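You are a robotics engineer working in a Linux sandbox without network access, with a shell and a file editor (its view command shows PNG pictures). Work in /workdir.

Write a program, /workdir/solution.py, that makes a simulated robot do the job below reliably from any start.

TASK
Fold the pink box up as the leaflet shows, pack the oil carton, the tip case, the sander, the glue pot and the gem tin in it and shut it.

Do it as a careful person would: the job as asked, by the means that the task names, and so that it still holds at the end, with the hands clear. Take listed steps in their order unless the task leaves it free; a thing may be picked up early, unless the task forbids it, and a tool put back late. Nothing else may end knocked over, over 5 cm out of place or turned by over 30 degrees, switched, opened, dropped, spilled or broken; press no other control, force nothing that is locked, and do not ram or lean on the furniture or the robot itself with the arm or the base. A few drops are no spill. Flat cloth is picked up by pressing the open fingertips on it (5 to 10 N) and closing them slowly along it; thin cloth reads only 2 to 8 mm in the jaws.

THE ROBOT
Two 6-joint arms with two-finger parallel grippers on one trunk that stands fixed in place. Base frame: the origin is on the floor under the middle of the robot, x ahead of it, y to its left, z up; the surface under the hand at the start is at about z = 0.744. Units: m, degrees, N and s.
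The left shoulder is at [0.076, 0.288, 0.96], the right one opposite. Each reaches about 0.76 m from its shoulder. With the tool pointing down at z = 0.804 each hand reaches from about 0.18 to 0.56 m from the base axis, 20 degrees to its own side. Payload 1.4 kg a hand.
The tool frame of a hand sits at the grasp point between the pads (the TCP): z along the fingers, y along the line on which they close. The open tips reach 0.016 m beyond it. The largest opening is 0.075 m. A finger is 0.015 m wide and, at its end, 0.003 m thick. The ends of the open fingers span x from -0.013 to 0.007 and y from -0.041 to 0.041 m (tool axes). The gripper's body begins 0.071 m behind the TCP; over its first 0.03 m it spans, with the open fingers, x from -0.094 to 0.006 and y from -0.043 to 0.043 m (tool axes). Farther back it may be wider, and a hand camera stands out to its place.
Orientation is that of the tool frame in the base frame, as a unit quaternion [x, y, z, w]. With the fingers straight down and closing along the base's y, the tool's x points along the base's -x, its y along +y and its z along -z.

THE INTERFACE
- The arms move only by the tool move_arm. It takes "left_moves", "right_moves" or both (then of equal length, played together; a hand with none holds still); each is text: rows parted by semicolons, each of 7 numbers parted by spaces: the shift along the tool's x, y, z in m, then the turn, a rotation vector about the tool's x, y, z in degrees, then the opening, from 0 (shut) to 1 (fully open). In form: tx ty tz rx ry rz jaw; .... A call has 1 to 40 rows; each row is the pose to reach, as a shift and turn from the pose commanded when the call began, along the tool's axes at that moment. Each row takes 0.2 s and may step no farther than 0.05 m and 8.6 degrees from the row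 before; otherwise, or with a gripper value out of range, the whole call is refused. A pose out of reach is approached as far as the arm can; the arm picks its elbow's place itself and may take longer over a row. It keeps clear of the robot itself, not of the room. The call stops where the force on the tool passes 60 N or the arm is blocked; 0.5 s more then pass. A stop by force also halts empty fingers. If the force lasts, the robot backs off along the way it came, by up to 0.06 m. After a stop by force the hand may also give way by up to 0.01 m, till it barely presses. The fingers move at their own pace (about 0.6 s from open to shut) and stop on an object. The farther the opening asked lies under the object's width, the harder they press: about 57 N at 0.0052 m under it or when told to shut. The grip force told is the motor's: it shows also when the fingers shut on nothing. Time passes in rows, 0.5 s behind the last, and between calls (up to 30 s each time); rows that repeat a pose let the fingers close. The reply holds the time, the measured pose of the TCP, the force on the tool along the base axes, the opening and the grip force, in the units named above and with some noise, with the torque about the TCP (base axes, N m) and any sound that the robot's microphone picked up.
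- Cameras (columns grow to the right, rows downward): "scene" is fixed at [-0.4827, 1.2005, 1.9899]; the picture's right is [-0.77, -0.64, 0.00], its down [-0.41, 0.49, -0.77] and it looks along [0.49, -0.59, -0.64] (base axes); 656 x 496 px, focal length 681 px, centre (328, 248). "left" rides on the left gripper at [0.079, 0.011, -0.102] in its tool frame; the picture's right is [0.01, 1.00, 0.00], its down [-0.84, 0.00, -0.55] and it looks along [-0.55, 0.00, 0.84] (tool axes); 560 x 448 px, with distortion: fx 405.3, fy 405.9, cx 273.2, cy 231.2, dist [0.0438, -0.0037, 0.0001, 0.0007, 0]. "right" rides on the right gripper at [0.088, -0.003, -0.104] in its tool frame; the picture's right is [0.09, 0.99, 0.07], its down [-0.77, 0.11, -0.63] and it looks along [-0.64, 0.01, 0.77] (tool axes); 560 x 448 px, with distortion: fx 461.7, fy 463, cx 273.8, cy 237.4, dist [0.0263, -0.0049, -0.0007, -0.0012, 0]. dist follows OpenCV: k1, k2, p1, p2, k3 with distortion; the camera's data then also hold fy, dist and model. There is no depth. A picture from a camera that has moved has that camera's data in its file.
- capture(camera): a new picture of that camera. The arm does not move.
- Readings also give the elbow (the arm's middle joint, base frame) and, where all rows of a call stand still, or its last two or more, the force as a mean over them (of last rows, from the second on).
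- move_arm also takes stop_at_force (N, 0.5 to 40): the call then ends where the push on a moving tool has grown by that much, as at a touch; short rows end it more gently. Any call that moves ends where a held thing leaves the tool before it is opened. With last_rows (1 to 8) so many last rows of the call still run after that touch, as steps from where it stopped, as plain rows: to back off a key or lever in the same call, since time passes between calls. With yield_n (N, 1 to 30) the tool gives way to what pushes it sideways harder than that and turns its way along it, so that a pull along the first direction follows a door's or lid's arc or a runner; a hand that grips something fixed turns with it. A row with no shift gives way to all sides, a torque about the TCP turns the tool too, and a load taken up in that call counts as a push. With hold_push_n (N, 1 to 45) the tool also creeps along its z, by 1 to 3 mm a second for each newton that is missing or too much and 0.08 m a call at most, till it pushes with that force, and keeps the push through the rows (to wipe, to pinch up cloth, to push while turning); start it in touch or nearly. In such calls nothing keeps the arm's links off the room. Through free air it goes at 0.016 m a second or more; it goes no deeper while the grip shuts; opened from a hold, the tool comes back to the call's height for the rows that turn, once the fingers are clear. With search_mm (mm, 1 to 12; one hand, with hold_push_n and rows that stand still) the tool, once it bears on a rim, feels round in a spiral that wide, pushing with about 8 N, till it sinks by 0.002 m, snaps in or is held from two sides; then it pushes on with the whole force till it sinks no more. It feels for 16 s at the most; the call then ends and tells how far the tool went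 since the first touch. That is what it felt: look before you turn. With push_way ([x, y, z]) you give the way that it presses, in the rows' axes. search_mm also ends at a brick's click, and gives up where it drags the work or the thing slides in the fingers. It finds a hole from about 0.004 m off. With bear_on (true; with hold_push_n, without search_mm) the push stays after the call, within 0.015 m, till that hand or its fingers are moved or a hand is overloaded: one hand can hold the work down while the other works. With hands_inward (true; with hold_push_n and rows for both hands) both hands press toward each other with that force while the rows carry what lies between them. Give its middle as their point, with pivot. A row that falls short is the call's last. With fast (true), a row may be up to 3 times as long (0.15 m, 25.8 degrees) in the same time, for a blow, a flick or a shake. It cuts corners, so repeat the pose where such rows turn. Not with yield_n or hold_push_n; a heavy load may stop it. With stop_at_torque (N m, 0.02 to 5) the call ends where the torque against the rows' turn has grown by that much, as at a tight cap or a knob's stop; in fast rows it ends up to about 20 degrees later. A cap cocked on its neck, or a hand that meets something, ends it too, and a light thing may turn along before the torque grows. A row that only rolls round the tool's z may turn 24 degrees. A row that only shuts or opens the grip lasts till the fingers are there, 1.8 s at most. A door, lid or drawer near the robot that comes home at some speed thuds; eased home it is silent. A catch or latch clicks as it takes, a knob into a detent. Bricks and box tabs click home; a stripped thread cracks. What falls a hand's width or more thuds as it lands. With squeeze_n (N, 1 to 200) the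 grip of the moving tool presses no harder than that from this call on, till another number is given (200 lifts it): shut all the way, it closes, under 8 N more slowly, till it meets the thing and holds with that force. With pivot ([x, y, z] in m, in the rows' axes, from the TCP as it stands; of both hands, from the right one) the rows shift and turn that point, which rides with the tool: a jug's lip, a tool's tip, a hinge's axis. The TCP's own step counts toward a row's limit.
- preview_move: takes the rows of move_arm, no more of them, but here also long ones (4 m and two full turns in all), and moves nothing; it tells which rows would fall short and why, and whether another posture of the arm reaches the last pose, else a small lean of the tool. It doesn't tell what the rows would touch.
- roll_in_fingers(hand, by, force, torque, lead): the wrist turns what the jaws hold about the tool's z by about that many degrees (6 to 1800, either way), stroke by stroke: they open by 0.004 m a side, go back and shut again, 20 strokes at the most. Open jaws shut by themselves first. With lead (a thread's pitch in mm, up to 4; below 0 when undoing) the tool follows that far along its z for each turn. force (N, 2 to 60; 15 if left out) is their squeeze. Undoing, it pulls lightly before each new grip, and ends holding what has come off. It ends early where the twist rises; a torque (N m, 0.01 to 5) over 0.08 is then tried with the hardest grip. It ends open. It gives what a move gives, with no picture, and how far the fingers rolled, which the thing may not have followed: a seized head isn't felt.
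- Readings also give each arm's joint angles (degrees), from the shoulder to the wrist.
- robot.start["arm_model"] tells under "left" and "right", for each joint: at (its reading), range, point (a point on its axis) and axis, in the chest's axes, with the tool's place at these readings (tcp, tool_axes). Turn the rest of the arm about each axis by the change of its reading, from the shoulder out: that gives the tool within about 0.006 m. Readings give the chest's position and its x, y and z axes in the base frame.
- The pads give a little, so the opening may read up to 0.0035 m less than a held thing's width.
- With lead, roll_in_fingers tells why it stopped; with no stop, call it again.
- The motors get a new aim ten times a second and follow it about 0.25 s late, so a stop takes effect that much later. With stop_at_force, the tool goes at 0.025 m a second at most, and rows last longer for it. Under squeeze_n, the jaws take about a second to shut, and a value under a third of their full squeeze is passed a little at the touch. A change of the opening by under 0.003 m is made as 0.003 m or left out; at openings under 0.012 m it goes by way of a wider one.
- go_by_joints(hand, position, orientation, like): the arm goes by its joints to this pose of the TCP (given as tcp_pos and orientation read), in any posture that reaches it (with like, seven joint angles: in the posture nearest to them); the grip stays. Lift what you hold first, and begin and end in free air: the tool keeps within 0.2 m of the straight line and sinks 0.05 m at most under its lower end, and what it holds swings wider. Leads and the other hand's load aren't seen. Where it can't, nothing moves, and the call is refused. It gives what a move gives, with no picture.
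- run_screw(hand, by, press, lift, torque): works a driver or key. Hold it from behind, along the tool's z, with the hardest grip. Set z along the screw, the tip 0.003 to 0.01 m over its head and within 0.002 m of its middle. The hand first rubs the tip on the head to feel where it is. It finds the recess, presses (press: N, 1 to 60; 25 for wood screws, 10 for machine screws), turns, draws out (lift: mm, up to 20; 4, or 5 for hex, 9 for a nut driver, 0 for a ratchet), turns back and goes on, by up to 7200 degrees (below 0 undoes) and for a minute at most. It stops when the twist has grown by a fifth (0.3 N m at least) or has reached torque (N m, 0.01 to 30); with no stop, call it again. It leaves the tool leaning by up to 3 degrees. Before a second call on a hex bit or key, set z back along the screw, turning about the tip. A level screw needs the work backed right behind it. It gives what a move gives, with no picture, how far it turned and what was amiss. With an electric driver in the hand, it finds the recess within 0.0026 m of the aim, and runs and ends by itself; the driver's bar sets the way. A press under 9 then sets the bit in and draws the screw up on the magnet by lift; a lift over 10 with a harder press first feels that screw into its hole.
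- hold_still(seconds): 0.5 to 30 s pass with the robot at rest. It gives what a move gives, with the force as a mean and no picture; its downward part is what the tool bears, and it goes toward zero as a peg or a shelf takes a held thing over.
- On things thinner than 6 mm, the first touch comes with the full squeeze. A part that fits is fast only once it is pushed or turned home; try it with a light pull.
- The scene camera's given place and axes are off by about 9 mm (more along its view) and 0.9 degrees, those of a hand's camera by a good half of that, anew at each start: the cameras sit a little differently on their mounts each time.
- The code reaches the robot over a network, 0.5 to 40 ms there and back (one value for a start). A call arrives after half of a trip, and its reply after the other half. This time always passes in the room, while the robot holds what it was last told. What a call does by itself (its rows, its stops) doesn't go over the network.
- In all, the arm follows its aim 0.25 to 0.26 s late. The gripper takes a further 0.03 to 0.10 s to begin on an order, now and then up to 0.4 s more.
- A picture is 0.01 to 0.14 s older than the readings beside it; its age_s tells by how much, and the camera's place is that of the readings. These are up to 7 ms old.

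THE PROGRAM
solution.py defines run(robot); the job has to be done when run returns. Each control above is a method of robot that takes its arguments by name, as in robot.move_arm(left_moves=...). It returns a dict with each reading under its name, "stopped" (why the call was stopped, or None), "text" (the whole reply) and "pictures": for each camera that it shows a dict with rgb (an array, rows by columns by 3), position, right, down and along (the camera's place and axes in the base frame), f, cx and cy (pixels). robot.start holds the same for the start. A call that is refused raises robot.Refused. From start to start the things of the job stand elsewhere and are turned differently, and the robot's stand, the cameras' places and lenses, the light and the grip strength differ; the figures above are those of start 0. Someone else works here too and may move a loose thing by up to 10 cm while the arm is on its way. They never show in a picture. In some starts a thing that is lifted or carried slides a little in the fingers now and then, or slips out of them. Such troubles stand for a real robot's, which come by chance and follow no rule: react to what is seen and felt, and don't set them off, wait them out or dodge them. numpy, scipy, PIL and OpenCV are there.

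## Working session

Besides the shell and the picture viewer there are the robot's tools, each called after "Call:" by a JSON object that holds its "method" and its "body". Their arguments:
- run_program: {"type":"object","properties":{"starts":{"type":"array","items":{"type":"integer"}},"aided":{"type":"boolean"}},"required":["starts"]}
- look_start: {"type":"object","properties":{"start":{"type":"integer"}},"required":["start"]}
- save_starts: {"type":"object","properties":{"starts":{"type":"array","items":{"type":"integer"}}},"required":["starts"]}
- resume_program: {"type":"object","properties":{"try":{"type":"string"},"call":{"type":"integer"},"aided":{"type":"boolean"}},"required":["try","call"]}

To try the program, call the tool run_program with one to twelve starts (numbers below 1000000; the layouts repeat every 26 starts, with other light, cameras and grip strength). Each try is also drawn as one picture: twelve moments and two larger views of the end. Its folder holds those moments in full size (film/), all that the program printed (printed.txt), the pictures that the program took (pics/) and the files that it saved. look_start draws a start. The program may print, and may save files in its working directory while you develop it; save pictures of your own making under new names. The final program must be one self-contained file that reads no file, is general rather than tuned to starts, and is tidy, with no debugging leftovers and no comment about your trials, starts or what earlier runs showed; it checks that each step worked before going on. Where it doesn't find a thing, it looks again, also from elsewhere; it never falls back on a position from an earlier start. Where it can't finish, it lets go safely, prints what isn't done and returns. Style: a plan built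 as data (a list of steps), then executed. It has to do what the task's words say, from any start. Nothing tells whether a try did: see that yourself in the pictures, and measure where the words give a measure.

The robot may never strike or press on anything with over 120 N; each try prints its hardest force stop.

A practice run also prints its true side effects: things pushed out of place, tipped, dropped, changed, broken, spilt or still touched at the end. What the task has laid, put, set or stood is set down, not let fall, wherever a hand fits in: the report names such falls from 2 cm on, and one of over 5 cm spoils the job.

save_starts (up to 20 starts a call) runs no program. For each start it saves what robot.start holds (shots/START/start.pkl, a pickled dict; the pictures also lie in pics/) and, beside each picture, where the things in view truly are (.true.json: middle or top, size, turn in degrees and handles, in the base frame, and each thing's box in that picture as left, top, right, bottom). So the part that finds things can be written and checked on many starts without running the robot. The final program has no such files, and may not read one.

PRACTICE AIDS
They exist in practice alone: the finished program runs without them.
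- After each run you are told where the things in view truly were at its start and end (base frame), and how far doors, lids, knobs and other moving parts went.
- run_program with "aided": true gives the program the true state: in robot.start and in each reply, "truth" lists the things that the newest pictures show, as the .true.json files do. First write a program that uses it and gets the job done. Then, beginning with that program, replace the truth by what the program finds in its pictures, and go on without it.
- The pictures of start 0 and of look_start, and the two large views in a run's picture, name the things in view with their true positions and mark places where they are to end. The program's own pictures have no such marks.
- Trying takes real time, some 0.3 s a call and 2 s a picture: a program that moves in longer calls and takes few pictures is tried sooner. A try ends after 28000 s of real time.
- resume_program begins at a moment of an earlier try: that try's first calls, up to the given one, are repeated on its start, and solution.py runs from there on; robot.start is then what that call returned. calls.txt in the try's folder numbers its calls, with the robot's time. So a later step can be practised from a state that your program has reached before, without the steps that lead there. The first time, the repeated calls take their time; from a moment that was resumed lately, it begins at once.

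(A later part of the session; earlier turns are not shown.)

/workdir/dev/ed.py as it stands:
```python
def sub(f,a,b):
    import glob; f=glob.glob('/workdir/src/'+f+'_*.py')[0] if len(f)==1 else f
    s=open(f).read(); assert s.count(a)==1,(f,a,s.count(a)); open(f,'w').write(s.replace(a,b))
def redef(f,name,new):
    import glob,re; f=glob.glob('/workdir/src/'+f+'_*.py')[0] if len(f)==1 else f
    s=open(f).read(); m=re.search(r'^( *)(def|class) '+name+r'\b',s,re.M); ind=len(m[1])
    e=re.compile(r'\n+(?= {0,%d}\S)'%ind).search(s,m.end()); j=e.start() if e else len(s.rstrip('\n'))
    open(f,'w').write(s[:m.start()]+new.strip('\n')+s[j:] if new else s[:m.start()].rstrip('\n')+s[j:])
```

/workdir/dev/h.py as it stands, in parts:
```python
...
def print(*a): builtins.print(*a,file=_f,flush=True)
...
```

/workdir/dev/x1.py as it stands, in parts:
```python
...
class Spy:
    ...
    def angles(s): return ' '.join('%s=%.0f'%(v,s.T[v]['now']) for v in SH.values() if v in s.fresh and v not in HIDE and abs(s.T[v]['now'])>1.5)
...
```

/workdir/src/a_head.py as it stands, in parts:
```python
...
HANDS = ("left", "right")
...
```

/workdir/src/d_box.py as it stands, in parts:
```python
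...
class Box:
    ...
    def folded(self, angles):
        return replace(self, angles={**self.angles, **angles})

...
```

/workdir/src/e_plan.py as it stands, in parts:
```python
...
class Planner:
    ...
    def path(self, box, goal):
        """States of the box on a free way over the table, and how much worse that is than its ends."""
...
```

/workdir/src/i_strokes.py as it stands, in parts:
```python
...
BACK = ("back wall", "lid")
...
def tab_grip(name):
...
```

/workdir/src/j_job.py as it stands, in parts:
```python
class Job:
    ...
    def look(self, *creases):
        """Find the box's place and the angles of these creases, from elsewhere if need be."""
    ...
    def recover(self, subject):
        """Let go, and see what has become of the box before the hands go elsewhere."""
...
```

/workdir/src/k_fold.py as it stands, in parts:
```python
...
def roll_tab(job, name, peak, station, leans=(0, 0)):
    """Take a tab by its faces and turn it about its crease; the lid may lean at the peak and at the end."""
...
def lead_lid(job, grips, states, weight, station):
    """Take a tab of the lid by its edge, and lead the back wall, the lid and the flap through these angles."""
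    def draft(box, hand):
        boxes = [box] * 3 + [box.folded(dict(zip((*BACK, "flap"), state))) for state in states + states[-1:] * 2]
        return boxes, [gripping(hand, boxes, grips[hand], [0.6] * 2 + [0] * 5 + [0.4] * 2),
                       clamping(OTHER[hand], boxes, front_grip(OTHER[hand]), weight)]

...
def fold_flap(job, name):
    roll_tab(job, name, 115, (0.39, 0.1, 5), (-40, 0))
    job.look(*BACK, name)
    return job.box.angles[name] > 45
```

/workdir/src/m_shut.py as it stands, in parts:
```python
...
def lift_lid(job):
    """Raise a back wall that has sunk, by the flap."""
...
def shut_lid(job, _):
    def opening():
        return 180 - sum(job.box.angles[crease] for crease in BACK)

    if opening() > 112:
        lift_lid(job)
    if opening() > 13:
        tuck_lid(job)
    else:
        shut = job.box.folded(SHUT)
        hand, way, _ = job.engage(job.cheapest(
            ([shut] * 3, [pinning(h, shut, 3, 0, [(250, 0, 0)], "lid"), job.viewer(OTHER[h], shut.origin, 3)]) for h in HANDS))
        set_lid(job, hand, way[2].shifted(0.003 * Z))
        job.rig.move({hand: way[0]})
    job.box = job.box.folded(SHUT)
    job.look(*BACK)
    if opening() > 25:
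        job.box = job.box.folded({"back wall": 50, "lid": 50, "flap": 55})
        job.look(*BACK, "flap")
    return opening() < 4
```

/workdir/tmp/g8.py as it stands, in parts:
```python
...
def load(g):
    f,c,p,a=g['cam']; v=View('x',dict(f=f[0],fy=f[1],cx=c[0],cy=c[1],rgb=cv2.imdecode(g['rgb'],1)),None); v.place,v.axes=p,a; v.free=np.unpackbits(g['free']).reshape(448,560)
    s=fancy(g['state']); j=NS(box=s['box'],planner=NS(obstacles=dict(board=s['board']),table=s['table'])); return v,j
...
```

```bash
cd /workdir && cat src/j_job.py src/i_strokes.py
```

```text
class Job:
    """What is known of the work, and the doings that all steps share."""

    def __init__(self, robot):
        self.rig = Rig(robot)
        self.eyes, self.planner = Eyes(self.rig), Planner(self.rig)
        self.box = Box(np.array([0.4, 0.15, TABLE]), 0)  # where to look first
        self.goods = {}  # where each thing to pack was last seen
        self.unseen = {}  # where a close look has failed to show a thing
        self.carried = set()  # things that a hand has held, and that may so be in the box
        self.packed = {}  # where each packed thing lies, in the box's own axes
        self.begun = []  # hands and joint angles with which the latest move began
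        self.achieved = set()

    @property
    def loose(self):
        """The creases that are bent, and not locked by the front wall's tabs."""
        locked = LOCKED if "front wall" in self.achieved else ()
        return [name for name, angle in self.box.angles.items() if abs(angle) > 3 and name not in locked]

    def choose(self, boxes, strokes):
        """Cost, route and ways of the best pair of candidates that the robot's own check allows."""
        for cost, ways in islice(self.planner.ranking(boxes, strokes), 7):
            route, price = self.planner.route({h: way[0] for h, way in ways.items()}, boxes[0])
            if price < 2 and all(self.rig.allows(route, ways, spare) for spare in (0.005, 0)):
                return cost, route, ways
        return np.inf, None, None

    def engage(self, choice):
        """Bring the hands to the beginnings of the chosen ways."""
        _, route, ways = choice
        if not ways:
            raise Failed("the hands find no room")
        self.begun = list(zip(HANDS, route[-1]))
        self.rig.travel(route, {h: way[0] for h, way in ways.items()})
        return next(iter(ways)), *ways.values()

    def cheapest(self, drafts):
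        return min((self.choose(*draft) for draft in drafts), key=lambda choice: choice[0])

    def viewer(self, hand, target, count=1, swing=0, dip=60):
        return viewing(hand, self.eyes.mount[hand], target, swing - 50 * SIGN[hand], count, dip)

    def pictures(self, targets, swing=0, dip=60):
        self.engage(self.choose([self.box], [self.viewer(h, target, 1, swing, dip) for h, target in zip(HANDS, targets)]))
        return [self.eyes.take(camera) for camera in Eyes.CAMERAS]

    def adopt(self, box, share):
        if share > Eyes.ENOUGH:
            self.box, self.planner.table = box, box.origin[2] - CARD / 2
        return share > Eyes.ENOUGH

    def look(self, *creases):
        """Find the box's place and the angles of these creases, from elsewhere if need be."""
        best = 0
        for swing, wanted in ((0, 0.7), (30, Eyes.SURE), (-30, Eyes.ENOUGH)):
            middles = [self.box.place(name, PANELS[name].outline.mean(0)) for name in creases]
            targets, views = [np.mean([self.box.rim.mean(0), *middles * 3], 0)] * 2, []
            if "inner wall" in creases:  # which may stand edge-on to the usual views
                views += self.pictures(targets, 20 - swing, 38)
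            views += self.pictures(targets, swing)
            box = self.eyes.search(views, self.eyes.relocate(views[-3:], self.box) if swing else self.box, creases)
            box, share = self.eyes.fit(views, box, sorted({*creases, *self.loose}))
            if share > best - 0.05 and self.adopt(box, share):
                best = max(best, share)
            if best > wanted:
                return
        raise Failed("the box is not to be made out")

    def glance(self, *creases):
        """Follow a small shift of the box and the folding of these creases, with the hands where they are."""
        views, box = [self.eyes.take(camera) for camera in Eyes.CAMERAS], self.box
        for name in creases:
            box = self.eyes.scan(views, box, name)
        if not self.adopt(*self.eyes.fit(views, box, sorted({*creases, *self.loose}), (20, 12, 8, 5, 3))):
            raise Failed("the box is not where it was")
        if np.abs(self.box.rim - box.rim).max() > 0.04:
            raise Failed("the box has moved")

    def stand(self, draft, station):
        """Choose how to do a move. If it can't be done well here, first shift the box toward the station."""
        choice = self.cheapest(draft(self.box, h) for h in HANDS)
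        here = np.r_[self.box.origin[:2], self.box.turn]
        least, goal = choice[0] + self.planner.overhang(here) + min(self.planner.crowding(self.box, here), 1) - 0.5, None
        for count, box in enumerate(self.planner.stations(self.box, station) if least > 0.5 else ()):
            cost = self.cheapest(draft(box, h) for h in HANDS)[0]
            if cost < least:
                least, goal = cost, box
            if least < 0.6 + 0.1 * count:
                break
        if goal:
            self.shift(goal)
            return self.cheapest(draft(self.box, h) for h in HANDS * 2)
        return choice

    def shift(self, goal):
        """Move the box: by a side if one stands, else with fingertips on its floor."""
        path = self.planner.path(self.box, goal)[0]
        boxes = [path[0]] * 2 + path + [path[-1]] * 2
        strokes = [gripping(h, boxes, side_grip(side), [0.45] * 2 + [0] * len(path) + [0.45] * 2)
                   for h in HANDS for side in self.box.standing]
        hand, way, _ = self.engage(self.cheapest(
            (boxes, [stroke, self.viewer(OTHER[stroke.hand], self.box.origin, len(boxes))])
            for stroke in strokes or [sliding(h, boxes) for h in HANDS]))
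        self.rig.move({hand: way[1:3]}, rows=4)
        self.rig.move({hand: [aim.shifted(0.004 * Z) if strokes else aim for aim in way[2:-2]]}, 0.06)
        self.rig.move({hand: way[-3:]}, rows=3)
        self.box = goal
        self.look()

    @contextmanager
    def holding(self, draft, station):
        """One hand holds the box while the other does a move. Gives that hand, its way and the holder's.

        The draft makes the box's states and both hands' strokes from a box and the working hand."""
        hand, way, hold = self.engage(self.stand(draft, station))
        planned = self.box
        self.rig.move({OTHER[hand]: hold[1:4]}, 0.06, 4)
        self.glance()
        way, hold = ([aim.carried(planned, self.box) for aim in aims] for aims in (way, hold))
        yield hand, way, hold
        self.rig.move({OTHER[hand]: hold[2::-1]}, rows=3)

    def let_go(self):
        """Open what grips and draw both hands back along their fingers."""
        rig = self.rig
        rig.relax()
        rig.squeeze, top = 200, self.box.rim[:, 2].max() + 0.03
        opened = {h: replace(aim, jaw=min(1, aim.jaw + 0.25)) for h, aim in rig.aim.items()}
        with suppress(Failed):
            rig.move(opened, rows=3)
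            rig.move({h: backed(aim, 0.06 * (aim.at[2] < top)) for h, aim in opened.items()})
        rig.relax()

    def expect(self, hand, least, most, complaint):
        if not least < self.rig.gap(hand) < most:
            raise Failed(complaint)

    def recover(self, subject):
        """Let go, and see what has become of the box before the hands go elsewhere."""
        self.planner.shunned += self.begun
        self.let_go()
        creases = [name for name in PANELS if name in subject]
        for chain in (FRONT, BACK):
            if any(chain[0] in lineage(name) for name in creases):
                creases = dict.fromkeys((*chain, *creases))
        for see in (self.glance, self.look) if "blank" in self.achieved else ():
            with suppress(Failed):
                see(*creases)


LEANS = np.array([(azimuth, tilt) for tilt in (0, 10, 20, 30, 38, 45, 52, 58, 65, 72)
                  for azimuth in np.linspace(-180, 180, min(1 + tilt // 2, 18), endpoint=False)])
FRONT = ("front wall", "wall top", "inner wall")
BACK = ("back wall", "lid")
FRONT_EARS = ("left front ear", "right front ear")
SIDES = ("left side", "right side")
LOCKED = FRONT + FRONT_EARS + SIDES


def leaning(lean, yaw):
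    """Tool axes for an index into LEANS and a turn about the upright."""
    azimuth, tilt = LEANS[lean].T
    return attitude(azimuth, tilt, yaw - azimuth)


def backed(aim, distance=0.055):
    return aim.shifted(-distance * aim.axes[..., 2])


@dataclass
class Grip:
    """Places (flat coordinates, mm) at which to take a panel by its faces, and the fingers' headings in it."""

    panel: str
    spots: list
    way: float
    spread: float = 40
    touches: tuple = ()

    def candidates(self):
        spot, turn, flip = grid(range(len(self.spots)), np.arange(-self.spread, self.spread + 1, 10), (1, -1))
        z, y = rot(Z, self.way + turn) @ X, np.outer(flip, Z)
        return np.array(self.spots)[spot] / 1000, np.stack([np.cross(y, z), y, z], -1), (turn / 80) ** 2 + 0.03 * spot


def side_grip(side, places=(0, 15, -15)):
    return Grip(side + " side", [(u, SIGN[side] * 119, 0) for u in places], -90 * SIGN[side],
                touches=(side + " front ear", side + " back ear"))


def front_grip(hand):
    return Grip("front wall", [(-103, SIGN[hand] * v, 3) for v in (52, 30, 0)], 0, 60, FRONT + FRONT_EARS)


def tab_grip(name):
    if name == "flap":
        return Grip(name, [(281, v, 0) for v in (0, 30, -30, 55, -55)], 180, 70, ("lid",))
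    sign = SIGN[name.split()[0]]
    if name in SIDES:
        return side_grip(name.split()[0])
    if "wing" in name:
        return Grip(name, [(230, sign * 117, 0)], -140 * sign, 50, ("lid",))
    return Grip(name, [(114 * PANELS[name].way[0], sign * 124, 0)], -90 * sign)


def gripping(hand, boxes, grip, jaws):
    """The fingers ride with a panel; they come and leave along themselves."""
    flat, local, cost = grip.candidates()
    aims = [Aim(box.place(grip.panel, flat), box.frame(grip.panel)[0] @ local, jaw) for box, jaw in zip(boxes, jaws)]
    for end in (0, -1):
        aims[end] = backed(aims[end]) if aims[end].jaw else aims[end]
    return Stroke(hand, aims, cost, (grip.panel, *grip.touches))


def clamping(hand, boxes, grip, weight):
    """Hold the box by a wall and bear down on it."""
    stroke = gripping(hand, boxes, grip, [0.45] * 2 + [0] * (len(boxes) - 2))
    stroke.aims[3:] = [replace(aim, force=-weight * Z) for aim in stroke.aims[3:]]
    return stroke


def pinning(hand, box, count, weight, spots, panel="floor"):
    """Press down on a level panel with shut fingertips."""
    spot, lean, yaw = grid(range(len(spots)), range(len(LEANS)), range(-180, 180, 30))
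    aim = Aim(box.place(panel, np.array(spots) / 1000)[spot] + CARD / 2 * Z, leaning(lean, yaw), 0, -weight * Z)
    aims = [aim.shifted(0.07 * Z), aim.shifted(0.012 * Z), replace(aim, force=-3 * Z)] + [aim] * (count - 3)
    below = [name for name in PANELS if box.frame(name)[0][2, 2] > 0.96 or panel == "lid"]
    return Stroke(hand, aims, 0.3 * (LEANS[lean, 1] / 100) ** 2, tuple(below))


def seating(hand, box):
    """Press on the double wall's inner edge, with the fingertips' ends lying across it."""
    stroke = pinning(hand, box, 4, 32, [(-132, SIGN[hand] * v, 0) for v in (40, 60, 80)], "wall top")
    askew = stroke.aims[0].axes[..., 1] @ box.frame("floor")[0][:, 0]
    return replace(stroke, cost=4 * stroke.cost + 3 * askew ** 2, touches=LOCKED)


def staying(hand, aim, count, touches):
    return Stroke(hand, [replace(aim, at=aim.at[None], axes=aim.axes[None])] * count, np.zeros(1), touches)


def propping(hand, box, leant, count, weight):
    """Pin the floor from where the gripper's body stops the lid, once that leans as in the second state."""
    stroke = pinning(hand, box, count, weight, [(0, v, 0) for v in (0, 30, -30)])
    (turn, shift), back, (tcp, axes) = leant.frame("lid"), box.frame("floor")[0][:, 0], stroke.aims[-1].pose
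    balls = (tcp[:, None] + Arm.GRIPPER[:, :3] @ np.swapaxes(axes, 1, 2) - shift) @ turn
    room = np.where(balls[..., 0] < 0.275, balls[..., 2] - Arm.GRIPPER[:, 3], 1).min(1) / -(back @ turn[:, 2])
    return replace(stroke, aims=[replace(aim, at=aim.at + np.outer(room, back)) for aim in stroke.aims], boxes=[box] * count,
                   cost=stroke.cost + ((room - 0.06) / 0.08) ** 2 + 100 * (room > 0.064))


def sliding(hand, boxes):
    """Open fingertips press on the flat blank and take it along."""
    azimuth, tilt, roll = grid(range(-180, 180, 10), (0, 10, 20, 30, 45), (0, 180))
    force = 4.5 * unit(boxes[-1].origin - boxes[0].origin) - 12 * Z
    aims = [Aim(box.place("floor", [0.04, 0, CARD / 2]), attitude(azimuth, tilt, roll), 1, force) for box in boxes]
    aims[2] = replace(aims[2], force=force * Z)
    for k, height in ((0, 0.07), (1, 0.012), (-2, 0.012), (-1, 0.07)):
        aims[k] = aims[k].shifted(height * Z)
    return Stroke(hand, aims, (tilt / 100) ** 2, tuple(PANELS))


def sweeping(hand, boxes, panel, spots, forces, gaps, turns=(0,), touches=()):
    """Shut fingers push on a panel's outer face, or stay a gap off it."""
    spot, lean, yaw, turn = grid(range(len(spots)), range(len(LEANS)), range(-180, 180, 20), turns)
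    flat, outline, (x, z, radius) = np.array(spots)[spot] / 1000, PANELS[panel].outline, Arm.FINGER.T
    balls = np.vstack([np.c_[x, side * (radius - 0.001), z] for side in (1, -1)]) - TIP
    aims, worst = [], 0
    for share, box, force, gap in zip(np.linspace(0, 1, len(boxes)), boxes, forces, gaps):
        frame, axes = box.frame(panel)[0], leaning(lean, yaw + share * turn)
        local = balls @ np.swapaxes(axes, 1, 2) @ frame + flat[:, None]
        over = ((local > outline.min(0) - 0.002) & (local < outline.max(0) + 0.002))[..., :2].all(-1)
        off = np.where(over, local[..., 2] + np.tile(radius, 2), 0).max(1) + CARD / 2
        aims.append(Aim(box.place(panel, flat - np.outer(off + gap, Z)), axes, 0, force * frame[:, 2]))
        worst = np.maximum(worst, off)
    return Stroke(hand, aims, (worst / 0.04) ** 2 + abs(turn) / 600 + 0.03 * spot, (panel, *touches))


def crimping(hand, boxes, grip, rows, outward=0):
    """Open fingers astride a tab's parent push the tab over, then pinch both together.

    Each row: the room (mm) left to the tab and to the parent (none for the pinch), the push,
    and the turn by which the finger behind the parent leads. A share of the push goes outward."""
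    name, panel, (flat, local, cost) = grip.panel, PANELS[grip.panel], grip.candidates()
    flat = flat - np.outer((flat - panel.crease) @ panel.way, panel.way)
    z = np.arange(16, -44, -2)
    edges = (np.r_[np.c_[0 * z + 6, 0 * z, z], np.c_[0.82 * z - 21, 0 * z, z]] / 1000 - TIP) @ np.swapaxes(local, 1, 2)
    along, extent = (edges + flat[:, None]) @ panel.hinge, panel.outline @ panel.hinge
    lead, aims = np.where((along > extent.min()) & (along < extent.max()), edges @ panel.way, 1).min(1), []
    for box, (room, slack, push, turn) in zip(boxes, rows):
        frame, turned = box.frame(panel.parent)[0], rot(panel.hinge, -turn)
        inward, up = riding([box.angles[name]], [0.03], room / 1000 + CARD / 2)[0]
        gap = (up + CARD / 2 + slack / 1000) / turned[2, 2] if slack else 0
        at = flat - inward * panel.way + (up if gap else CARD) * Z - (np.outer(lead, panel.way) + gap / 2 * Z) @ turned.T
        halfway = frame @ unrotvec(rotvec(frame.T @ boxes[-5].frame(panel.parent)[0]) / 2)  # spares the wrist
        aims.append(Aim(box.place(panel.parent, at), halfway @ turned @ local, (gap or 0.022) / OPENING,
                        -push * frame @ (panel.way + outward * Z)))
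    aims[0], aims[-1] = backed(aims[0]), backed(aims[-1])
    overhang = (edges @ panel.way)[:, ::len(z)].min(1) - lead  # a finger that leans over a tab also presses it down
    return Stroke(hand, aims, cost + outward * (np.maximum(overhang, 0) / 0.012) ** 2, (name, panel.parent))


def riding(angles, lengths, off=1.5):
    """Side view of a chain of folded panels: the place behind its end, and the way that folds it further."""
    totals = np.radians(np.cumsum(angles))
    normal = np.array([np.sin(totals[-1]), np.cos(totals[-1])])
    return np.array([-np.cos(totals), np.sin(totals)]) @ lengths - off * normal, normal


@dataclass
class Row:
    """A fingertip's place (mm) and push (N), inward and up from one of the floor's creases."""

    place: tuple
    tilt: float
    gap: float = 0
    push: tuple = (0, 0)
    finger: int = -1  # -1 for the outer one, 1 for the inner


def across(hand, box, name, rows, touches, leans, yaws=(0,), places=(0,)):
    """The hand works square to one of the floor's creases, with the jaws opening across it."""
    along, lean, yaw, flip = grid(places, leans, yaws, (90, -90))
    frame, aims = rot(Z, box.turn + heading(-PANELS[name].way)), []
    for row in rows:
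        axes = frame @ rot(Z, yaw) @ rot(Y, -row.tilt) @ rot(X, lean) @ rot(Z, flip) @ DOWN
        at = box.place("floor", PANELS[name].crease) + np.outer(along, frame[:, 1]) + frame[:, ::2] @ row.place / 1000
        inner = axes[..., 1] * np.sign(axes[..., 1] @ frame[:, 0])[:, None]
        aims.append(Aim(at - inner * row.finger * row.gap / 2000, axes, row.gap / 1000 / OPENING, frame[:, ::2] @ row.push))
    return Stroke(hand, aims, (lean / max(leans) / 2) ** 2 + (yaw / 40) ** 2 + (along / 0.08) ** 2, (name, "floor", *touches))


def picking(hand, good):
    """Open fingers come down astride a thing. From their first place the camera sees it."""
    choices = (range(0, 360, 20), (0,), (0,)) if good.round else ((0, 180), range(-12, 13, 6), (0, -12, 12))
    turn, roll, along, aside, lean = grid(*choices, (0, -4, 4), range(-20, 31, 10))
    frame, local = rot(Z, good.turn + turn), np.c_[along, aside, 9 + abs(roll) / 3 + abs(lean) / 10] / 1000
    aim = Aim(good.origin + np.einsum("nij,nj->ni", frame, local), frame @ rot(X, roll) @ rot(Y, lean) @ DOWN,
              (good.width + 0.019) / OPENING, point=TIP - [0.001, 0, 0.006])
    aims = [replace(aim.shifted(aim.axes @ [0.025, 0, -0.07]), jaw=1), aim.shifted(0.04 * Z), aim.shifted(0.022 * Z), aim]
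    return Stroke(hand, aims, (lean / 100) ** 2 + (roll / 14) ** 2 + (along / 45) ** 2 + (aside / 15) ** 2, ("board", "floor"))


def packing(hand, good, box, slots):
    """Pick a thing up, lift it over the walls and lower it into one of these slots."""
    pick = picking(hand, good)
    index, slot, flip, tilt = grid(range(len(pick.cost)), range(len(slots)), (0, 180), (0, -10, 10))
    aims, frame = [aim.pick(index) for aim in pick.aims], rot(Z, box.turn)
    grasp = aims[-1]
    turn = rot(Z, flip - heading(grasp.axes[..., 1].T))
    held = np.einsum("nij,nj->ni", turn, grasp.at - good.origin) * (1 - X)
    laid = Aim(box.place("floor", slots[slot] + held), frame @ turn @ grasp.axes @ rot(Y, tilt),
               (good.width + 0.012) / OPENING, point=grasp.point)
    aims += [backed(grasp, 0.085), laid.shifted(0.08 * Z), laid.shifted(0.025 * Z), laid]
    return replace(pick, aims=aims, cost=pick.cost[index] + (tilt / 18) ** 2)


def raking(hand, name, good, by, cost):
    """Shut fingertips come down behind a thing and draw it along."""
    azimuth, tilt, roll = grid(range(-60, 61, 10), range(10, 61, 5), range(-90, 91, 15))
    behind = ((good.origin - good.corners) @ unit(by)).max() + 0.026
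    aim = Aim(good.origin - behind * unit(by) + 0.008 * Z, attitude(heading(-by) + azimuth, tilt, roll))
    end = aim.shifted(by + 0.008 * unit(by))
    return Stroke(hand, [backed(aim.shifted(0.03 * Z), 0.04), aim.shifted(0.02 * Z), aim, end, end.shifted(0.05 * Z)],
                  cost + (tilt / 60) ** 2 + (azimuth / 150) ** 2, ("board", name))


def viewing(hand, mount, target, azimuth, count=1, dip=60):
    """The hand's camera looks down at a target, toward an azimuth if it can."""
    lean, yaw, distance = grid(range(len(LEANS)), range(-180, 180, 20), (0.3, 0.35, 0.4))
    axes = leaning(lean, yaw)
    sight = axes @ mount[1] @ unit(Z - 0.15 * Y)
    cost = ((sight - attitude(azimuth, 90 - dip)[:, 2]) ** 2).sum(1) + abs(distance - 0.35)
    return Stroke(hand, [Aim(target - sight * distance[:, None], axes, 1, point=mount[0])] * count, cost, margin=0.04)
```

```bash
cd /workdir && cat dev/h.py; for d in runs/13[0-6]_start* runs/12[0-9]_start*; do [ -f $d/printed.txt ] && grep -q '== flap' $d/printed.txt && echo "$(basename $d): $(awk '/== flap/{f=1} /== oil carton/{f=0} f' $d/printed.txt | grep -E 'look|glance' | tail -1 | cut -c1-120)"; done
```

```text
# ---------------- dev harness ----------------
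import builtins, pickle, time, base64, zlib, traceback
np.set_printoptions(precision=4, suppress=True, linewidth=200)
_f=open('log.txt','w')
def print(*a): builtins.print(*a,file=_f,flush=True)
def S(a,k=1,d=0): return ','.join(('%.'+str(d)+'f')%(x*k) for x in np.ravel(a))
SH={'left side':'LS','right side':'RS','left front ear':'LFE','right front ear':'RFE','left back ear':'LBE','right back ear':'RBE','front wall':'FW','wall top':'WT','inner wall':'IW','back wall':'BW','lid':'LID','left wing':'LW','right wing':'RW','flap':'FL'}
def tname(n): return n.replace('pink box ','').replace('lid wing','wing').replace('lid flap','flap')
class D: patch=''; rej=0; previews=[]; brief=False; state=None; stop=None; verbose=(); snap=(); step=None; job=None; log=[]; states={}; then=None; tries=None
def plain(o):
    if type(o).__name__ in ('Box','Block','Aim','Good'): return ('@',type(o).__name__,{k:plain(getattr(o,k)) for k in o.__dataclass_fields__})
    if isinstance(o,dict): return {k:plain(v) for k,v in o.items()}
    return o.copy() if isinstance(o,(np.ndarray,set,list)) else o
def fancy(o):
    if isinstance(o,tuple) and len(o)==3 and isinstance(o[0],str) and o[0]=='@': return globals()[o[1]](**fancy(o[2]))
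    if isinstance(o,dict): return {k:fancy(v) for k,v in o.items()}
    return o.copy() if isinstance(o,(np.ndarray,set,list)) else o
def getstate(j): return {n:{k:plain(v) for k,v in vars(o).items() if k not in ('rig','eyes','planner','robot','reply','arm','random')} for n,o in dict(j=j,rig=j.rig,eyes=j.eyes,planner=j.planner).items()}
def setstate(j,s):
    for n,o in dict(j=j,rig=j.rig,eyes=j.eyes,planner=j.planner).items(): vars(o).update(fancy(s[n]))
    for h in HANDS: j.rig.arm[h].shift=j.eyes.known[j.eyes.errors(h)][12:15]
class Spy:
    keys=['t','chest position','chest axes']+[h+'_'+k for h in HANDS for k in 'tcp_pos,orientation,contact_force,ft_torque,gripper_width,grip_force,joint angles,elbow'.split(',')]
    def __init__(s,robot): s.r=robot; s.start=dict(robot.start); s.Refused=robot.Refused; s.last=robot.start; s.T={}; s.n=0; s.when={}; s.moved=0; s.see(robot.start)
    def see(s,r):
        for t in r.get('truth',[]): s.T[tname(t['name'])]=t; s.when[tname(t['name'])]=s.n
    def fresh(s,k): return s.when.get(k,-1)>=s.moved
    def __getattr__(s,n):
        def f(**kw):
            s.n+=1; r=getattr(s.r,n)(**kw)
            if n in ('move_arm','hold_still','go_by_joints'): s.moved=s.n
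            s.see(r)
            if n=='capture': D.log.append(dict(n=s.n,h=kw['camera'],pic={k:v for k,v in r['pictures'][kw['camera']].items() if k!='rgb'},truth=r.get('truth'),read={k:v for k,v in s.last.items() if k not in('pictures','truth')},state=getstate(D.job),step=D.step))
            elif n!='preview_move':
                s.last=r
                ex=[l for l in r['text'].split('\n') if l.split(':')[0] not in s.keys and 'joints allow' not in l and 'stops so far' not in l and 'mean force' not in l]
                if ex: print('  !!',s.n,*[e[:110] for e in ex])
            else: D.rej+='fall short' in r['text']; D.previews.append((dict(D.job.rig.sent),kw,r['text']))
            return r
        return f
def wrapm(cls,name):
    def deco(g):
        f=getattr(cls,name); setattr(cls,name,lambda *a,**k: g(f,*a,**k)); return g
    return deco
SEEN={}
def tangles(sp,est=None):
    out=[]
    for k,a in SH.items():
        t=sp.T[k]['now'] if sp.fresh(k) else None; e=est[k] if est else None
        old=SEEN.get((k,est is None),(0,0))
        if (t is not None and abs(t-old[0])>2.5) or (est and abs(e-old[1])>2.5):
            SEEN[k,est is None]=(old[0] if t is None else t,e); out.append(a+'='+('%.0f/'%e if est else '')+('?' if t is None else '%.0f'%t))
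    return ' '.join(out)
@wrapm(Job,'adopt')
def _(f,j,box,share,*a):
    sp=j.rig.robot; t=sp.T.get('pink box'); d=''
    if t and sp.fresh('pink box'): d='d %s,%.1f'%(S(box.origin-t['centre'],1000),wrap(box.turn-t['yaw']-90))+(' tilt%d'%t['tilt'] if t['tilt']>1 else '')
    print('  %s v%d %.2f (%s,%.0f)'%(traceback.extract_stack()[-3].name,len(D.log),share,S(box.origin[:2],1000),box.turn),d,tangles(sp,box.angles)); return f(j,box,share,*a)
@wrapm(Job,'choose')
def _(f,p,boxes,strokes):
    r=f(p,boxes,strokes); D.costs.append(r[0]); return r
D.costs=[]
@wrapm(Job,'stand')
def _(f,j,draft,*a):
    D.costs=[]; D.rej=0; t=time.process_time(); D.move=getattr(draft,'func',draft).__qualname__.split('.')[0]; print(' >',D.move,'#%d'%j.rig.robot.n); r=f(j,draft,*a); print('  .stand',list(r[2] or '-')[0],S(D.costs[:24],1,1).replace('inf','-'),'rej%d'%D.rej,'%.0fs'%(time.process_time()-t)); return r
D.move=None
@wrapm(Job,'shift')
def _(f,j,goal): print('  shift to',S(goal.origin[:2],1000),'%.0f'%goal.turn); m=D.move; D.move='shift'; f(j,goal); D.move=m
@wrapm(Rig,'move')
def _(f,rig,aims,*a,**k):
    if D.move not in D.verbose: return f(rig,aims,*a,**k)
    W={h:w if isinstance(w,list) else [w] for h,w in aims.items()}; box=D.job.box; B=rot(Z,box.turn); sp=rig.robot
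    for i in range(max(map(len,W.values()))):
        f(rig,{h:w[min(i,len(w)-1)] for h,w in W.items()},*a,**k)
        for c in D.snap: sp.capture(camera=list(W)[0] if c=='hand' else c)
        if D.brief: print('    ',S((rig.where(list(W)[0])-rig.aim[list(W)[0]].about(TIP).at)@B,1000),tangles(sp),'\\'); continue
        print('    %d'%sp.n,*['%s %s e%s g%.1f'%(h[0],S((rig.aim[h].about(TIP).at-box.origin)@B,1000),S((rig.where(h,rig.aim[h].point)-rig.aim[h].at)@B,1000),rig.gap(h)*1000) for h in W],tangles(sp))
@wrapm(Rig,'travel')
def _(f,rig,route,aims):
    f(rig,route,aims)
    for h in aims:
        e=rig.where(h)-rig.aim[h].about(TIP).at
        if np.linalg.norm(e)>0.012: print('  off',h,S(e,1000))
_sight=sight
def sight(j,views):
    seen=_sight(j,views); sp=j.rig.robot; o=[]
    for k,g in seen.items():
        t=sp.T.get(k); b=sp.T.get('pink box')
        o.append(k[:3]+(' %s,%.0f'%(S((g.origin-t['centre'])[:2],1000),0 if g.round else wrap(g.turn-t['yaw'],180)) if t and sp.fresh(k) else ' ('+S(g.origin[:2],1000)+')'))
        if floor_at(j,g.origin)==j.planner.table+CARD: o.append('IN '+S(((g.origin-j.box.origin)@rot(Z,j.box.turn))[:2],1000))
    print('  sight v%d'%len(D.log),*o); return seen
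@wrapm(Job,'expect')
def _(f,j,hand,*a):
    if not .0018<j.rig.gap(hand)<.0025: print('    gap %.1f'%(j.rig.gap(hand)*1000),'\\')
    f(j,hand,*a)
@wrapm(Rig,'gap')
def _(f,rig,hand):
    if traceback.extract_stack(limit=3)[0].name in ('crimp_tab','lock_front'): print('    gap %.1f'%(f(rig,hand)*1000),S(rig.where(hand)-rig.aim[hand].at,1000))
    return f(rig,hand)
@wrapm(Rig,'settle')
def _(f,rig,hand,aims,*a):
    r=f(rig,hand,aims,*a); print('    settle',S(rig.aim[hand].at-aims[-1].at,1000),'e',S(-r,1000),'\\'); return r
def mark(j): D.states[j.rig.robot.n]=getstate(j)
@wrapm(Job,'look')
def _(f,j,*a,**k): f(j,*a,**k); mark(j)
def run(robot):
    sp=Spy(robot)
    if D.state:
        n,st,start=pickle.loads(zlib.decompress(base64.b85decode(D.state))); sp.n=n; now=sp.start; sp.start=start
    j=D.job=Job(sp)
    if D.state: j.rig.reply=now; setstate(j,st); exec(D.patch)
    try:
        for step in PLAN:
            if step.subject==D.stop: break
            if step.subject in j.achieved: continue
            D.step=step.subject; mark(j); print('==',step.subject,'#%d t%.0f cpu%.0f'%(sp.n,sp.last['t'],time.process_time()))
            if not carry_out(j,replace(step,tries=D.tries or step.tries)): print('GAVE UP',step.subject); j.let_go(); D.then=None; break
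        mark(j); print('== end #%d t%.0f cpu%.0f'%(sp.n,sp.last['t'],time.process_time()))
        if D.then: D.then(j); mark(j); print('== then #%d'%sp.n)
    except Exception: print(traceback.format_exc()[-700:])
    start={k:({c:{a:b for a,b in p.items() if a!='rgb'} for c,p in v.items()} if k=='pictures' else v) for k,v in sp.start.items() if k!='truth'}
    pickle.dump(dict(previews=D.previews,log=D.log,states=D.states,start=start),open('log.pkl','wb'))
```

```bash
cd /workdir && cat dev/L.sh; ls runs/136_start75 | head; cat > tmp/fl.py <<'E'
import glob,pickle,re,sys,os
import numpy as np
for d in sorted(glob.glob('runs/1[0-3][0-9]_start*')):
    fs=glob.glob(d+'/**/log.pkl',recursive=True)
    if not fs: continue
    try: L=pickle.load(open(fs[0],'rb'))
    except Exception as e: continue
    def ang(step,last=True):
        out={}
        for e in L['log']:
            if e['step']==step and e['truth']:
                for t in e['truth']:
                    for k,s in (('back wall','BW'),('box lid','LID'),('flap','FL')):
                        if t['name'].endswith(k) and 'now' in t:
                            if last or s not in out: out[s]=t['now']
        return ' '.join('%s%3.0f'%(s,out[s]) if s in out else s+'  ?' for s in ('BW','LID','FL'))
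    steps={e['step'] for e in L['log']}
    if 'flap' in steps and 'lid' in steps:
        print(d[5:],'| wing',ang('right wing'),'| flap',ang('flap'),'| tin',ang('gem tin'),'| end',ang('lid'))
E
python3 tmp/fl.py
```

```text
# L.sh RUN_START from to lines width
sed -n "/$2/,/$3/p" /workdir/runs/$1/log.txt | sed -e ':a' -e '/\\$/N; s/\\\n */ /; ta' | grep -v "${6:-^$}" | sed -E 's/ d -?[0-9]+,-?[0-9]+,-?[0-9]+,-?[0-9.]+//' | cut -c1-${5:-130} | head -$4; echo
calls.txt
film
film.png
log.pkl
log.txt
pics
printed.txt
solution.py
118_start27 | wing BW 48 LID 42 FL -1 | flap BW 49 LID 41 FL 66 | tin BW  ? LID 40 FL 66 | end BW 87 LID 92 FL 87
118_start36 | wing BW 49 LID 43 FL -1 | flap BW 49 LID 43 FL 66 | tin BW  ? LID 33 FL 56 | end BW 87 LID 91 FL 89
118_start39 | wing BW 48 LID 44 FL-13 | flap BW 49 LID 41 FL 66 | tin BW  ? LID 41 FL 66 | end BW 87 LID 92 FL 88
118_start40 | wing BW 49 LID 47 FL -2 | flap BW 49 LID 47 FL 65 | tin BW  ? LID 46 FL 65 | end BW 87 LID 91 FL 88
118_start44 | wing BW 48 LID 43 FL -1 | flap BW 49 LID 42 FL 67 | tin BW  ? LID  ? FL  ? | end BW 87 LID 91 FL 89
118_start47 | wing BW 50 LID 45 FL -0 | flap BW 49 LID 45 FL 66 | tin BW  ? LID 44 FL 66 | end BW 87 LID 91 FL 88
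118_start51 | wing BW 49 LID 43 FL -1 | flap BW 49 LID 42 FL 65 | tin BW  ? LID 41 FL 65 | end BW 87 LID 92 FL 87
123_start32 | wing BW 50 LID 47 FL -1 | flap BW 49 LID 47 FL 66 | tin BW  ? LID 44 FL 64 | end BW 87 LID 93 FL 87
123_start33 | wing BW 49 LID 43 FL -1 | flap BW 49 LID 43 FL 66 | tin BW 38 LID 41 FL 66 | end BW  ? LID 56 FL -6
123_start34 | wing BW 46 LID 36 FL -1 | flap BW 47 LID 34 FL 66 | tin BW 32 LID 34 FL 65 | end BW 87 LID 93 FL 86
123_start35 | wing BW 49 LID 47 FL -3 | flap BW 49 LID 47 FL 65 | tin BW  ? LID  ? FL  ? | end BW  4 LID 30 FL-20
123_start45 | wing BW 47 LID 39 FL -1 | flap BW 49 LID 39 FL 65 | tin BW  ? LID 37 FL 65 | end BW 87 LID 92 FL 87
123_start50 | wing BW 49 LID 39 FL -1 | flap BW 48 LID 38 FL 64 | tin BW  ? LID  ? FL  ? | end BW 87 LID 93 FL 87
135_start26 | wing BW 48 LID 40 FL -1 | flap BW 49 LID 38 FL 65 | tin BW  ? LID  ? FL  ? | end BW 87 LID 92 FL 87
135_start29 | wing BW 47 LID 40 FL -1 | flap BW 49 LID 40 FL 65 | tin BW  ? LID  ? FL  ? | end BW 87 LID 92 FL 88
135_start31 | wing BW 49 LID 46 FL -1 | flap BW 42 LID 45 FL 66 | tin BW  ? LID  ? FL  ? | end BW 87 LID 91 FL 88
135_start37 | wing BW 48 LID 40 FL -1 | flap BW 48 LID 40 FL 66 | tin BW  ? LID  ? FL  ? | end BW 87 LID 93 FL 86
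135_start41 | wing BW 48 LID 48 FL -3 | flap BW 48 LID 47 FL 65 | tin BW  ? LID  ? FL  ? | end BW 87 LID 92 FL 88
135_start54 | wing BW 49 LID 41 FL -1 | flap BW 49 LID 41 FL 65 | tin BW  ? LID 40 FL 65 | end BW 87 LID 93 FL 86
135_start56 | wing BW 47 LID 38 FL -1 | flap BW 48 LID 37 FL 66 | tin BW  ? LID 35 FL 66 | end BW 87 LID 93 FL 86
135_start64 | wing BW 50 LID 44 FL -1 | flap BW 50 LID 43 FL 65 | tin BW  ? LID 42 FL 65 | end BW 87 LID 92 FL 87
135_start69 | wing BW 49 LID 44 FL -1 | flap BW 49 LID 44 FL 66 | tin BW  ? LID 41 FL 66 | end BW 87 LID 92 FL 87
136_start52 | wing BW 49 LID 45 FL -1 | flap BW 50 LID 44 FL 66 | tin BW  ? LID 44 FL 66 | end BW 87 LID 90 FL 89
136_start59 | wing BW 49 LID 47 FL -1 | flap BW 49 LID 47 FL 66 | tin BW  ? LID 45 FL 66 | end BW 87 LID 92 FL 87
136_start61 | wing BW 48 LID 40 FL -1 | flap BW 39 LID 38 FL 67 | tin BW  ? LID  ? FL  ? | end BW 87 LID 90 FL 89
136_start65 | wing BW 50 LID 50 FL -1 | flap BW 49 LID 50 FL 66 | tin BW  ? LID 48 FL 66 | end BW 87 LID 91 FL 89
136_start68 | wing BW 47 LID 34 FL -6 | flap BW 47 LID 34 FL 66 | tin BW  ? LID  ? FL  ? | end BW 88 LID 95 FL 85
136_start71 | wing BW 48 LID 40 FL -1 | flap BW 49 LID 39 FL 65 | tin BW  ? LID 37 FL 65 | end BW 88 LID 94 FL 86
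136_start72 | wing BW 48 LID 37 FL -1 | flap BW 34 LID 36 FL 66 | tin BW  ? LID  ? FL 66 | end BW 87 LID 92 FL 88
136_start75 | wing BW 48 LID 39 FL -1 | flap BW 48 LID 35 FL 54 | tin BW 14 LID 34 FL 54 | end BW  8 LID 13 FL 58
136_start76 | wing BW 48 LID 40 FL -1 | flap BW 47 LID 39 FL 66 | tin BW  ? LID  ? FL  ? | end BW 87 LID 94 FL 86
```

```bash
cd /workdir && cat > tmp/fl.py <<'E'
import glob,pickle,re,sys,os
import numpy as np
for d in sorted(glob.glob('runs/1[1-3][0-9]_start*')):
    try: L=pickle.load(open(d+'/log.pkl','rb'))
    except Exception as e: continue
    def est(step):
        for e in L['log']:
            if e['step']==step:
                a=e['state']['j']['box'][2]['angles']; return '%3.0f %3.0f %3.0f'%(a['back wall'],a['lid'],a['flap'])
        return '     -     '
    steps={e['step'] for e in L['log']}
    if 'flap' in steps and 'oil carton' in steps:
        t=open(d+'/log.txt').read()
        print(d[5:],'|',est('flap'),'|',est('oil carton'),'|',est('lid'),'| tucks',t.count('> tuck_draft'), 'GAVE' if 'GAVE UP lid' in t else '')
E
python3 tmp/fl.py
```

```text
118_start27 |  53  36   0 |  41  41  67 |  39  41  65 | tucks 1 
118_start36 |  51  41   0 |  43  42  68 |  36  35  60 | tucks 5 
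118_start39 |  56  34   0 |  44  39  68 |  40  40  66 | tucks 2 
118_start40 |  52  43   0 |  41  47  67 |  40  46  64 | tucks 1 
118_start44 |  50  41   0 |  40  43  68 |  41  41  68 | tucks 1 
118_start47 |  51  43   0 |  42  45  67 |  41  45  63 | tucks 1 
118_start51 |  52  40   0 |  41  41  66 |  40  39  64 | tucks 1 
123_start32 |  52  43   0 |  45  45  67 |  43  45  61 | tucks 1 
123_start33 |  50  40   0 |  37  44  68 |  38  41  66 | tucks 7 GAVE
123_start34 |  48  36   0 |  34  34  65 |  31  35  64 | tucks 1 
123_start35 |  52  43   0 |  43  47  68 |  39  48  62 | tucks 6 GAVE
123_start45 |  52  36   0 |  41  38  65 |  36  37  64 | tucks 1 
123_start50 |  51  36   0 |  39  39  65 |  37  39  64 | tucks 1 
135_start26 |  50  38   0 |  39  36  66 |  37  38  66 | tucks 1 
135_start29 |  50  38   0 |  46  40  66 |  48  37  64 | tucks 1 
135_start31 |  54  41   0 |  43  44  68 |  43  44  66 | tucks 1 
135_start37 |  52  36   0 |  39  40  66 |  39  40  65 | tucks 1 
135_start41 |  51  43   0 |  38  48  67 |  37  48  64 | tucks 1 
135_start54 |  52  37   0 |  43  40  67 |  41  40  66 | tucks 1 
135_start56 |  51  34   0 |  38  38  67 |  35  36  66 | tucks 1 
135_start64 |  51  41   0 |  39  43  66 |  38  42  66 | tucks 1 
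135_start69 |  51  41   0 |  41  44  68 |  41  40  65 | tucks 1 
136_start52 |  52  41   0 |  42  44  67 |  41  46  64 | tucks 1 
136_start59 |  52  44   0 |  42  46  68 |  42  45  69 | tucks 1 
136_start61 |  52  36   0 |  30  37  68 |  28  39  67 | tucks 1 
136_start65 |  52  46   0 |  44  49  68 |  44  50  56 | tucks 1 
136_start68 |  50  29   0 |  39  32  67 |  33  35  67 | tucks 1 
136_start71 |  49  38   0 |  37  39  67 |  37  35  66 | tucks 1 
136_start72 |  51  34   0 |  35  36  66 |  32  34  67 | tucks 1 
136_start74 |  52  39   0 |  25  39  61 |      -      | tucks 0 
136_start75 |  50  36   0 |  18  31  54 |  12  38  52 | tucks 7 GAVE
136_start76 |  51  37   0 |  37  41  66 |  36  39  67 | tucks 1 
```

```bash
cd /workdir && python3 - <<'E'
import sys; sys.path.insert(0,'dev')
from ed import *
sub('i','SIDES = ("left side", "right side")','COVER = (*BACK, "flap")\nSIDES = ("left side", "right side")')
redef('m','lift_lid','''def mend_cover(job, peak):
    """Lead the back wall, the lid and the flap to these angles and back, to set a crease that has given."""
    now, rest = [job.box.angles[name] for name in COVER], (42, 36, 67)
    try:
        lead_lid(job, dict.fromkeys(HANDS, tab_grip("flap")), [*np.linspace(now, peak, 4)[1:], rest], 12, (0.42, 0.15, 20))
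        job.box = job.box.folded(dict(zip(COVER, rest)))
        job.look(*COVER)
    except Failed:  # it may yet be tucked in as it is
        job.recover("flap")
''')
sub('m','''    if opening() > 112:
        lift_lid(job)
''','''    if opening() > 60 and job.box.angles["flap"] < 56:
        mend_cover(job, (28, 20, 115))
    if opening() > 118:
        mend_cover(job, (86, 24, 52))
''')
import re
for f in ('src/m_shut.py','src/k_fold.py'):
    t=open(f).read()
    t=t.replace('(*BACK, "flap")','COVER').replace('job.lookCOVER','job.look(*COVER)')
    open(f,'w').write(t)
sub('k','''    roll_tab(job, name, 115, (0.39, 0.1, 5), (-40, 0))
    job.look(*BACK, name)''','''    roll_tab(job, name, 115, (0.39, 0.1, 5), (51 - sum(job.box.angles[crease] for crease in BACK), 0))
    job.look(*COVER)''')
E
grep -n COVER src/*.py | cut -c1-150; python3 dev/mk.py 136_start75:910 'D.tries=2'
```

```text
src/i_strokes.py:8:COVER = (*BACK, "flap")
src/k_fold.py:299:        boxes = [box] * 3 + [box.folded(dict(zip(COVER, state))) for state in states + states[-1:] * 2]
src/k_fold.py:330:    job.look(*COVER)
src/m_shut.py:22:    wall, lid, flap = (box.angles[name] for name in COVER)
src/m_shut.py:50:    return [box.folded(dict(zip(COVER, state))) for state in states], [
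src/m_shut.py:90:    now, rest = [job.box.angles[name] for name in COVER], (42, 36, 67)
src/m_shut.py:93:        job.box = job.box.folded(dict(zip(COVER, rest)))
src/m_shut.py:94:        job.look(*COVER)
src/m_shut.py:119:        job.look(*COVER)
```

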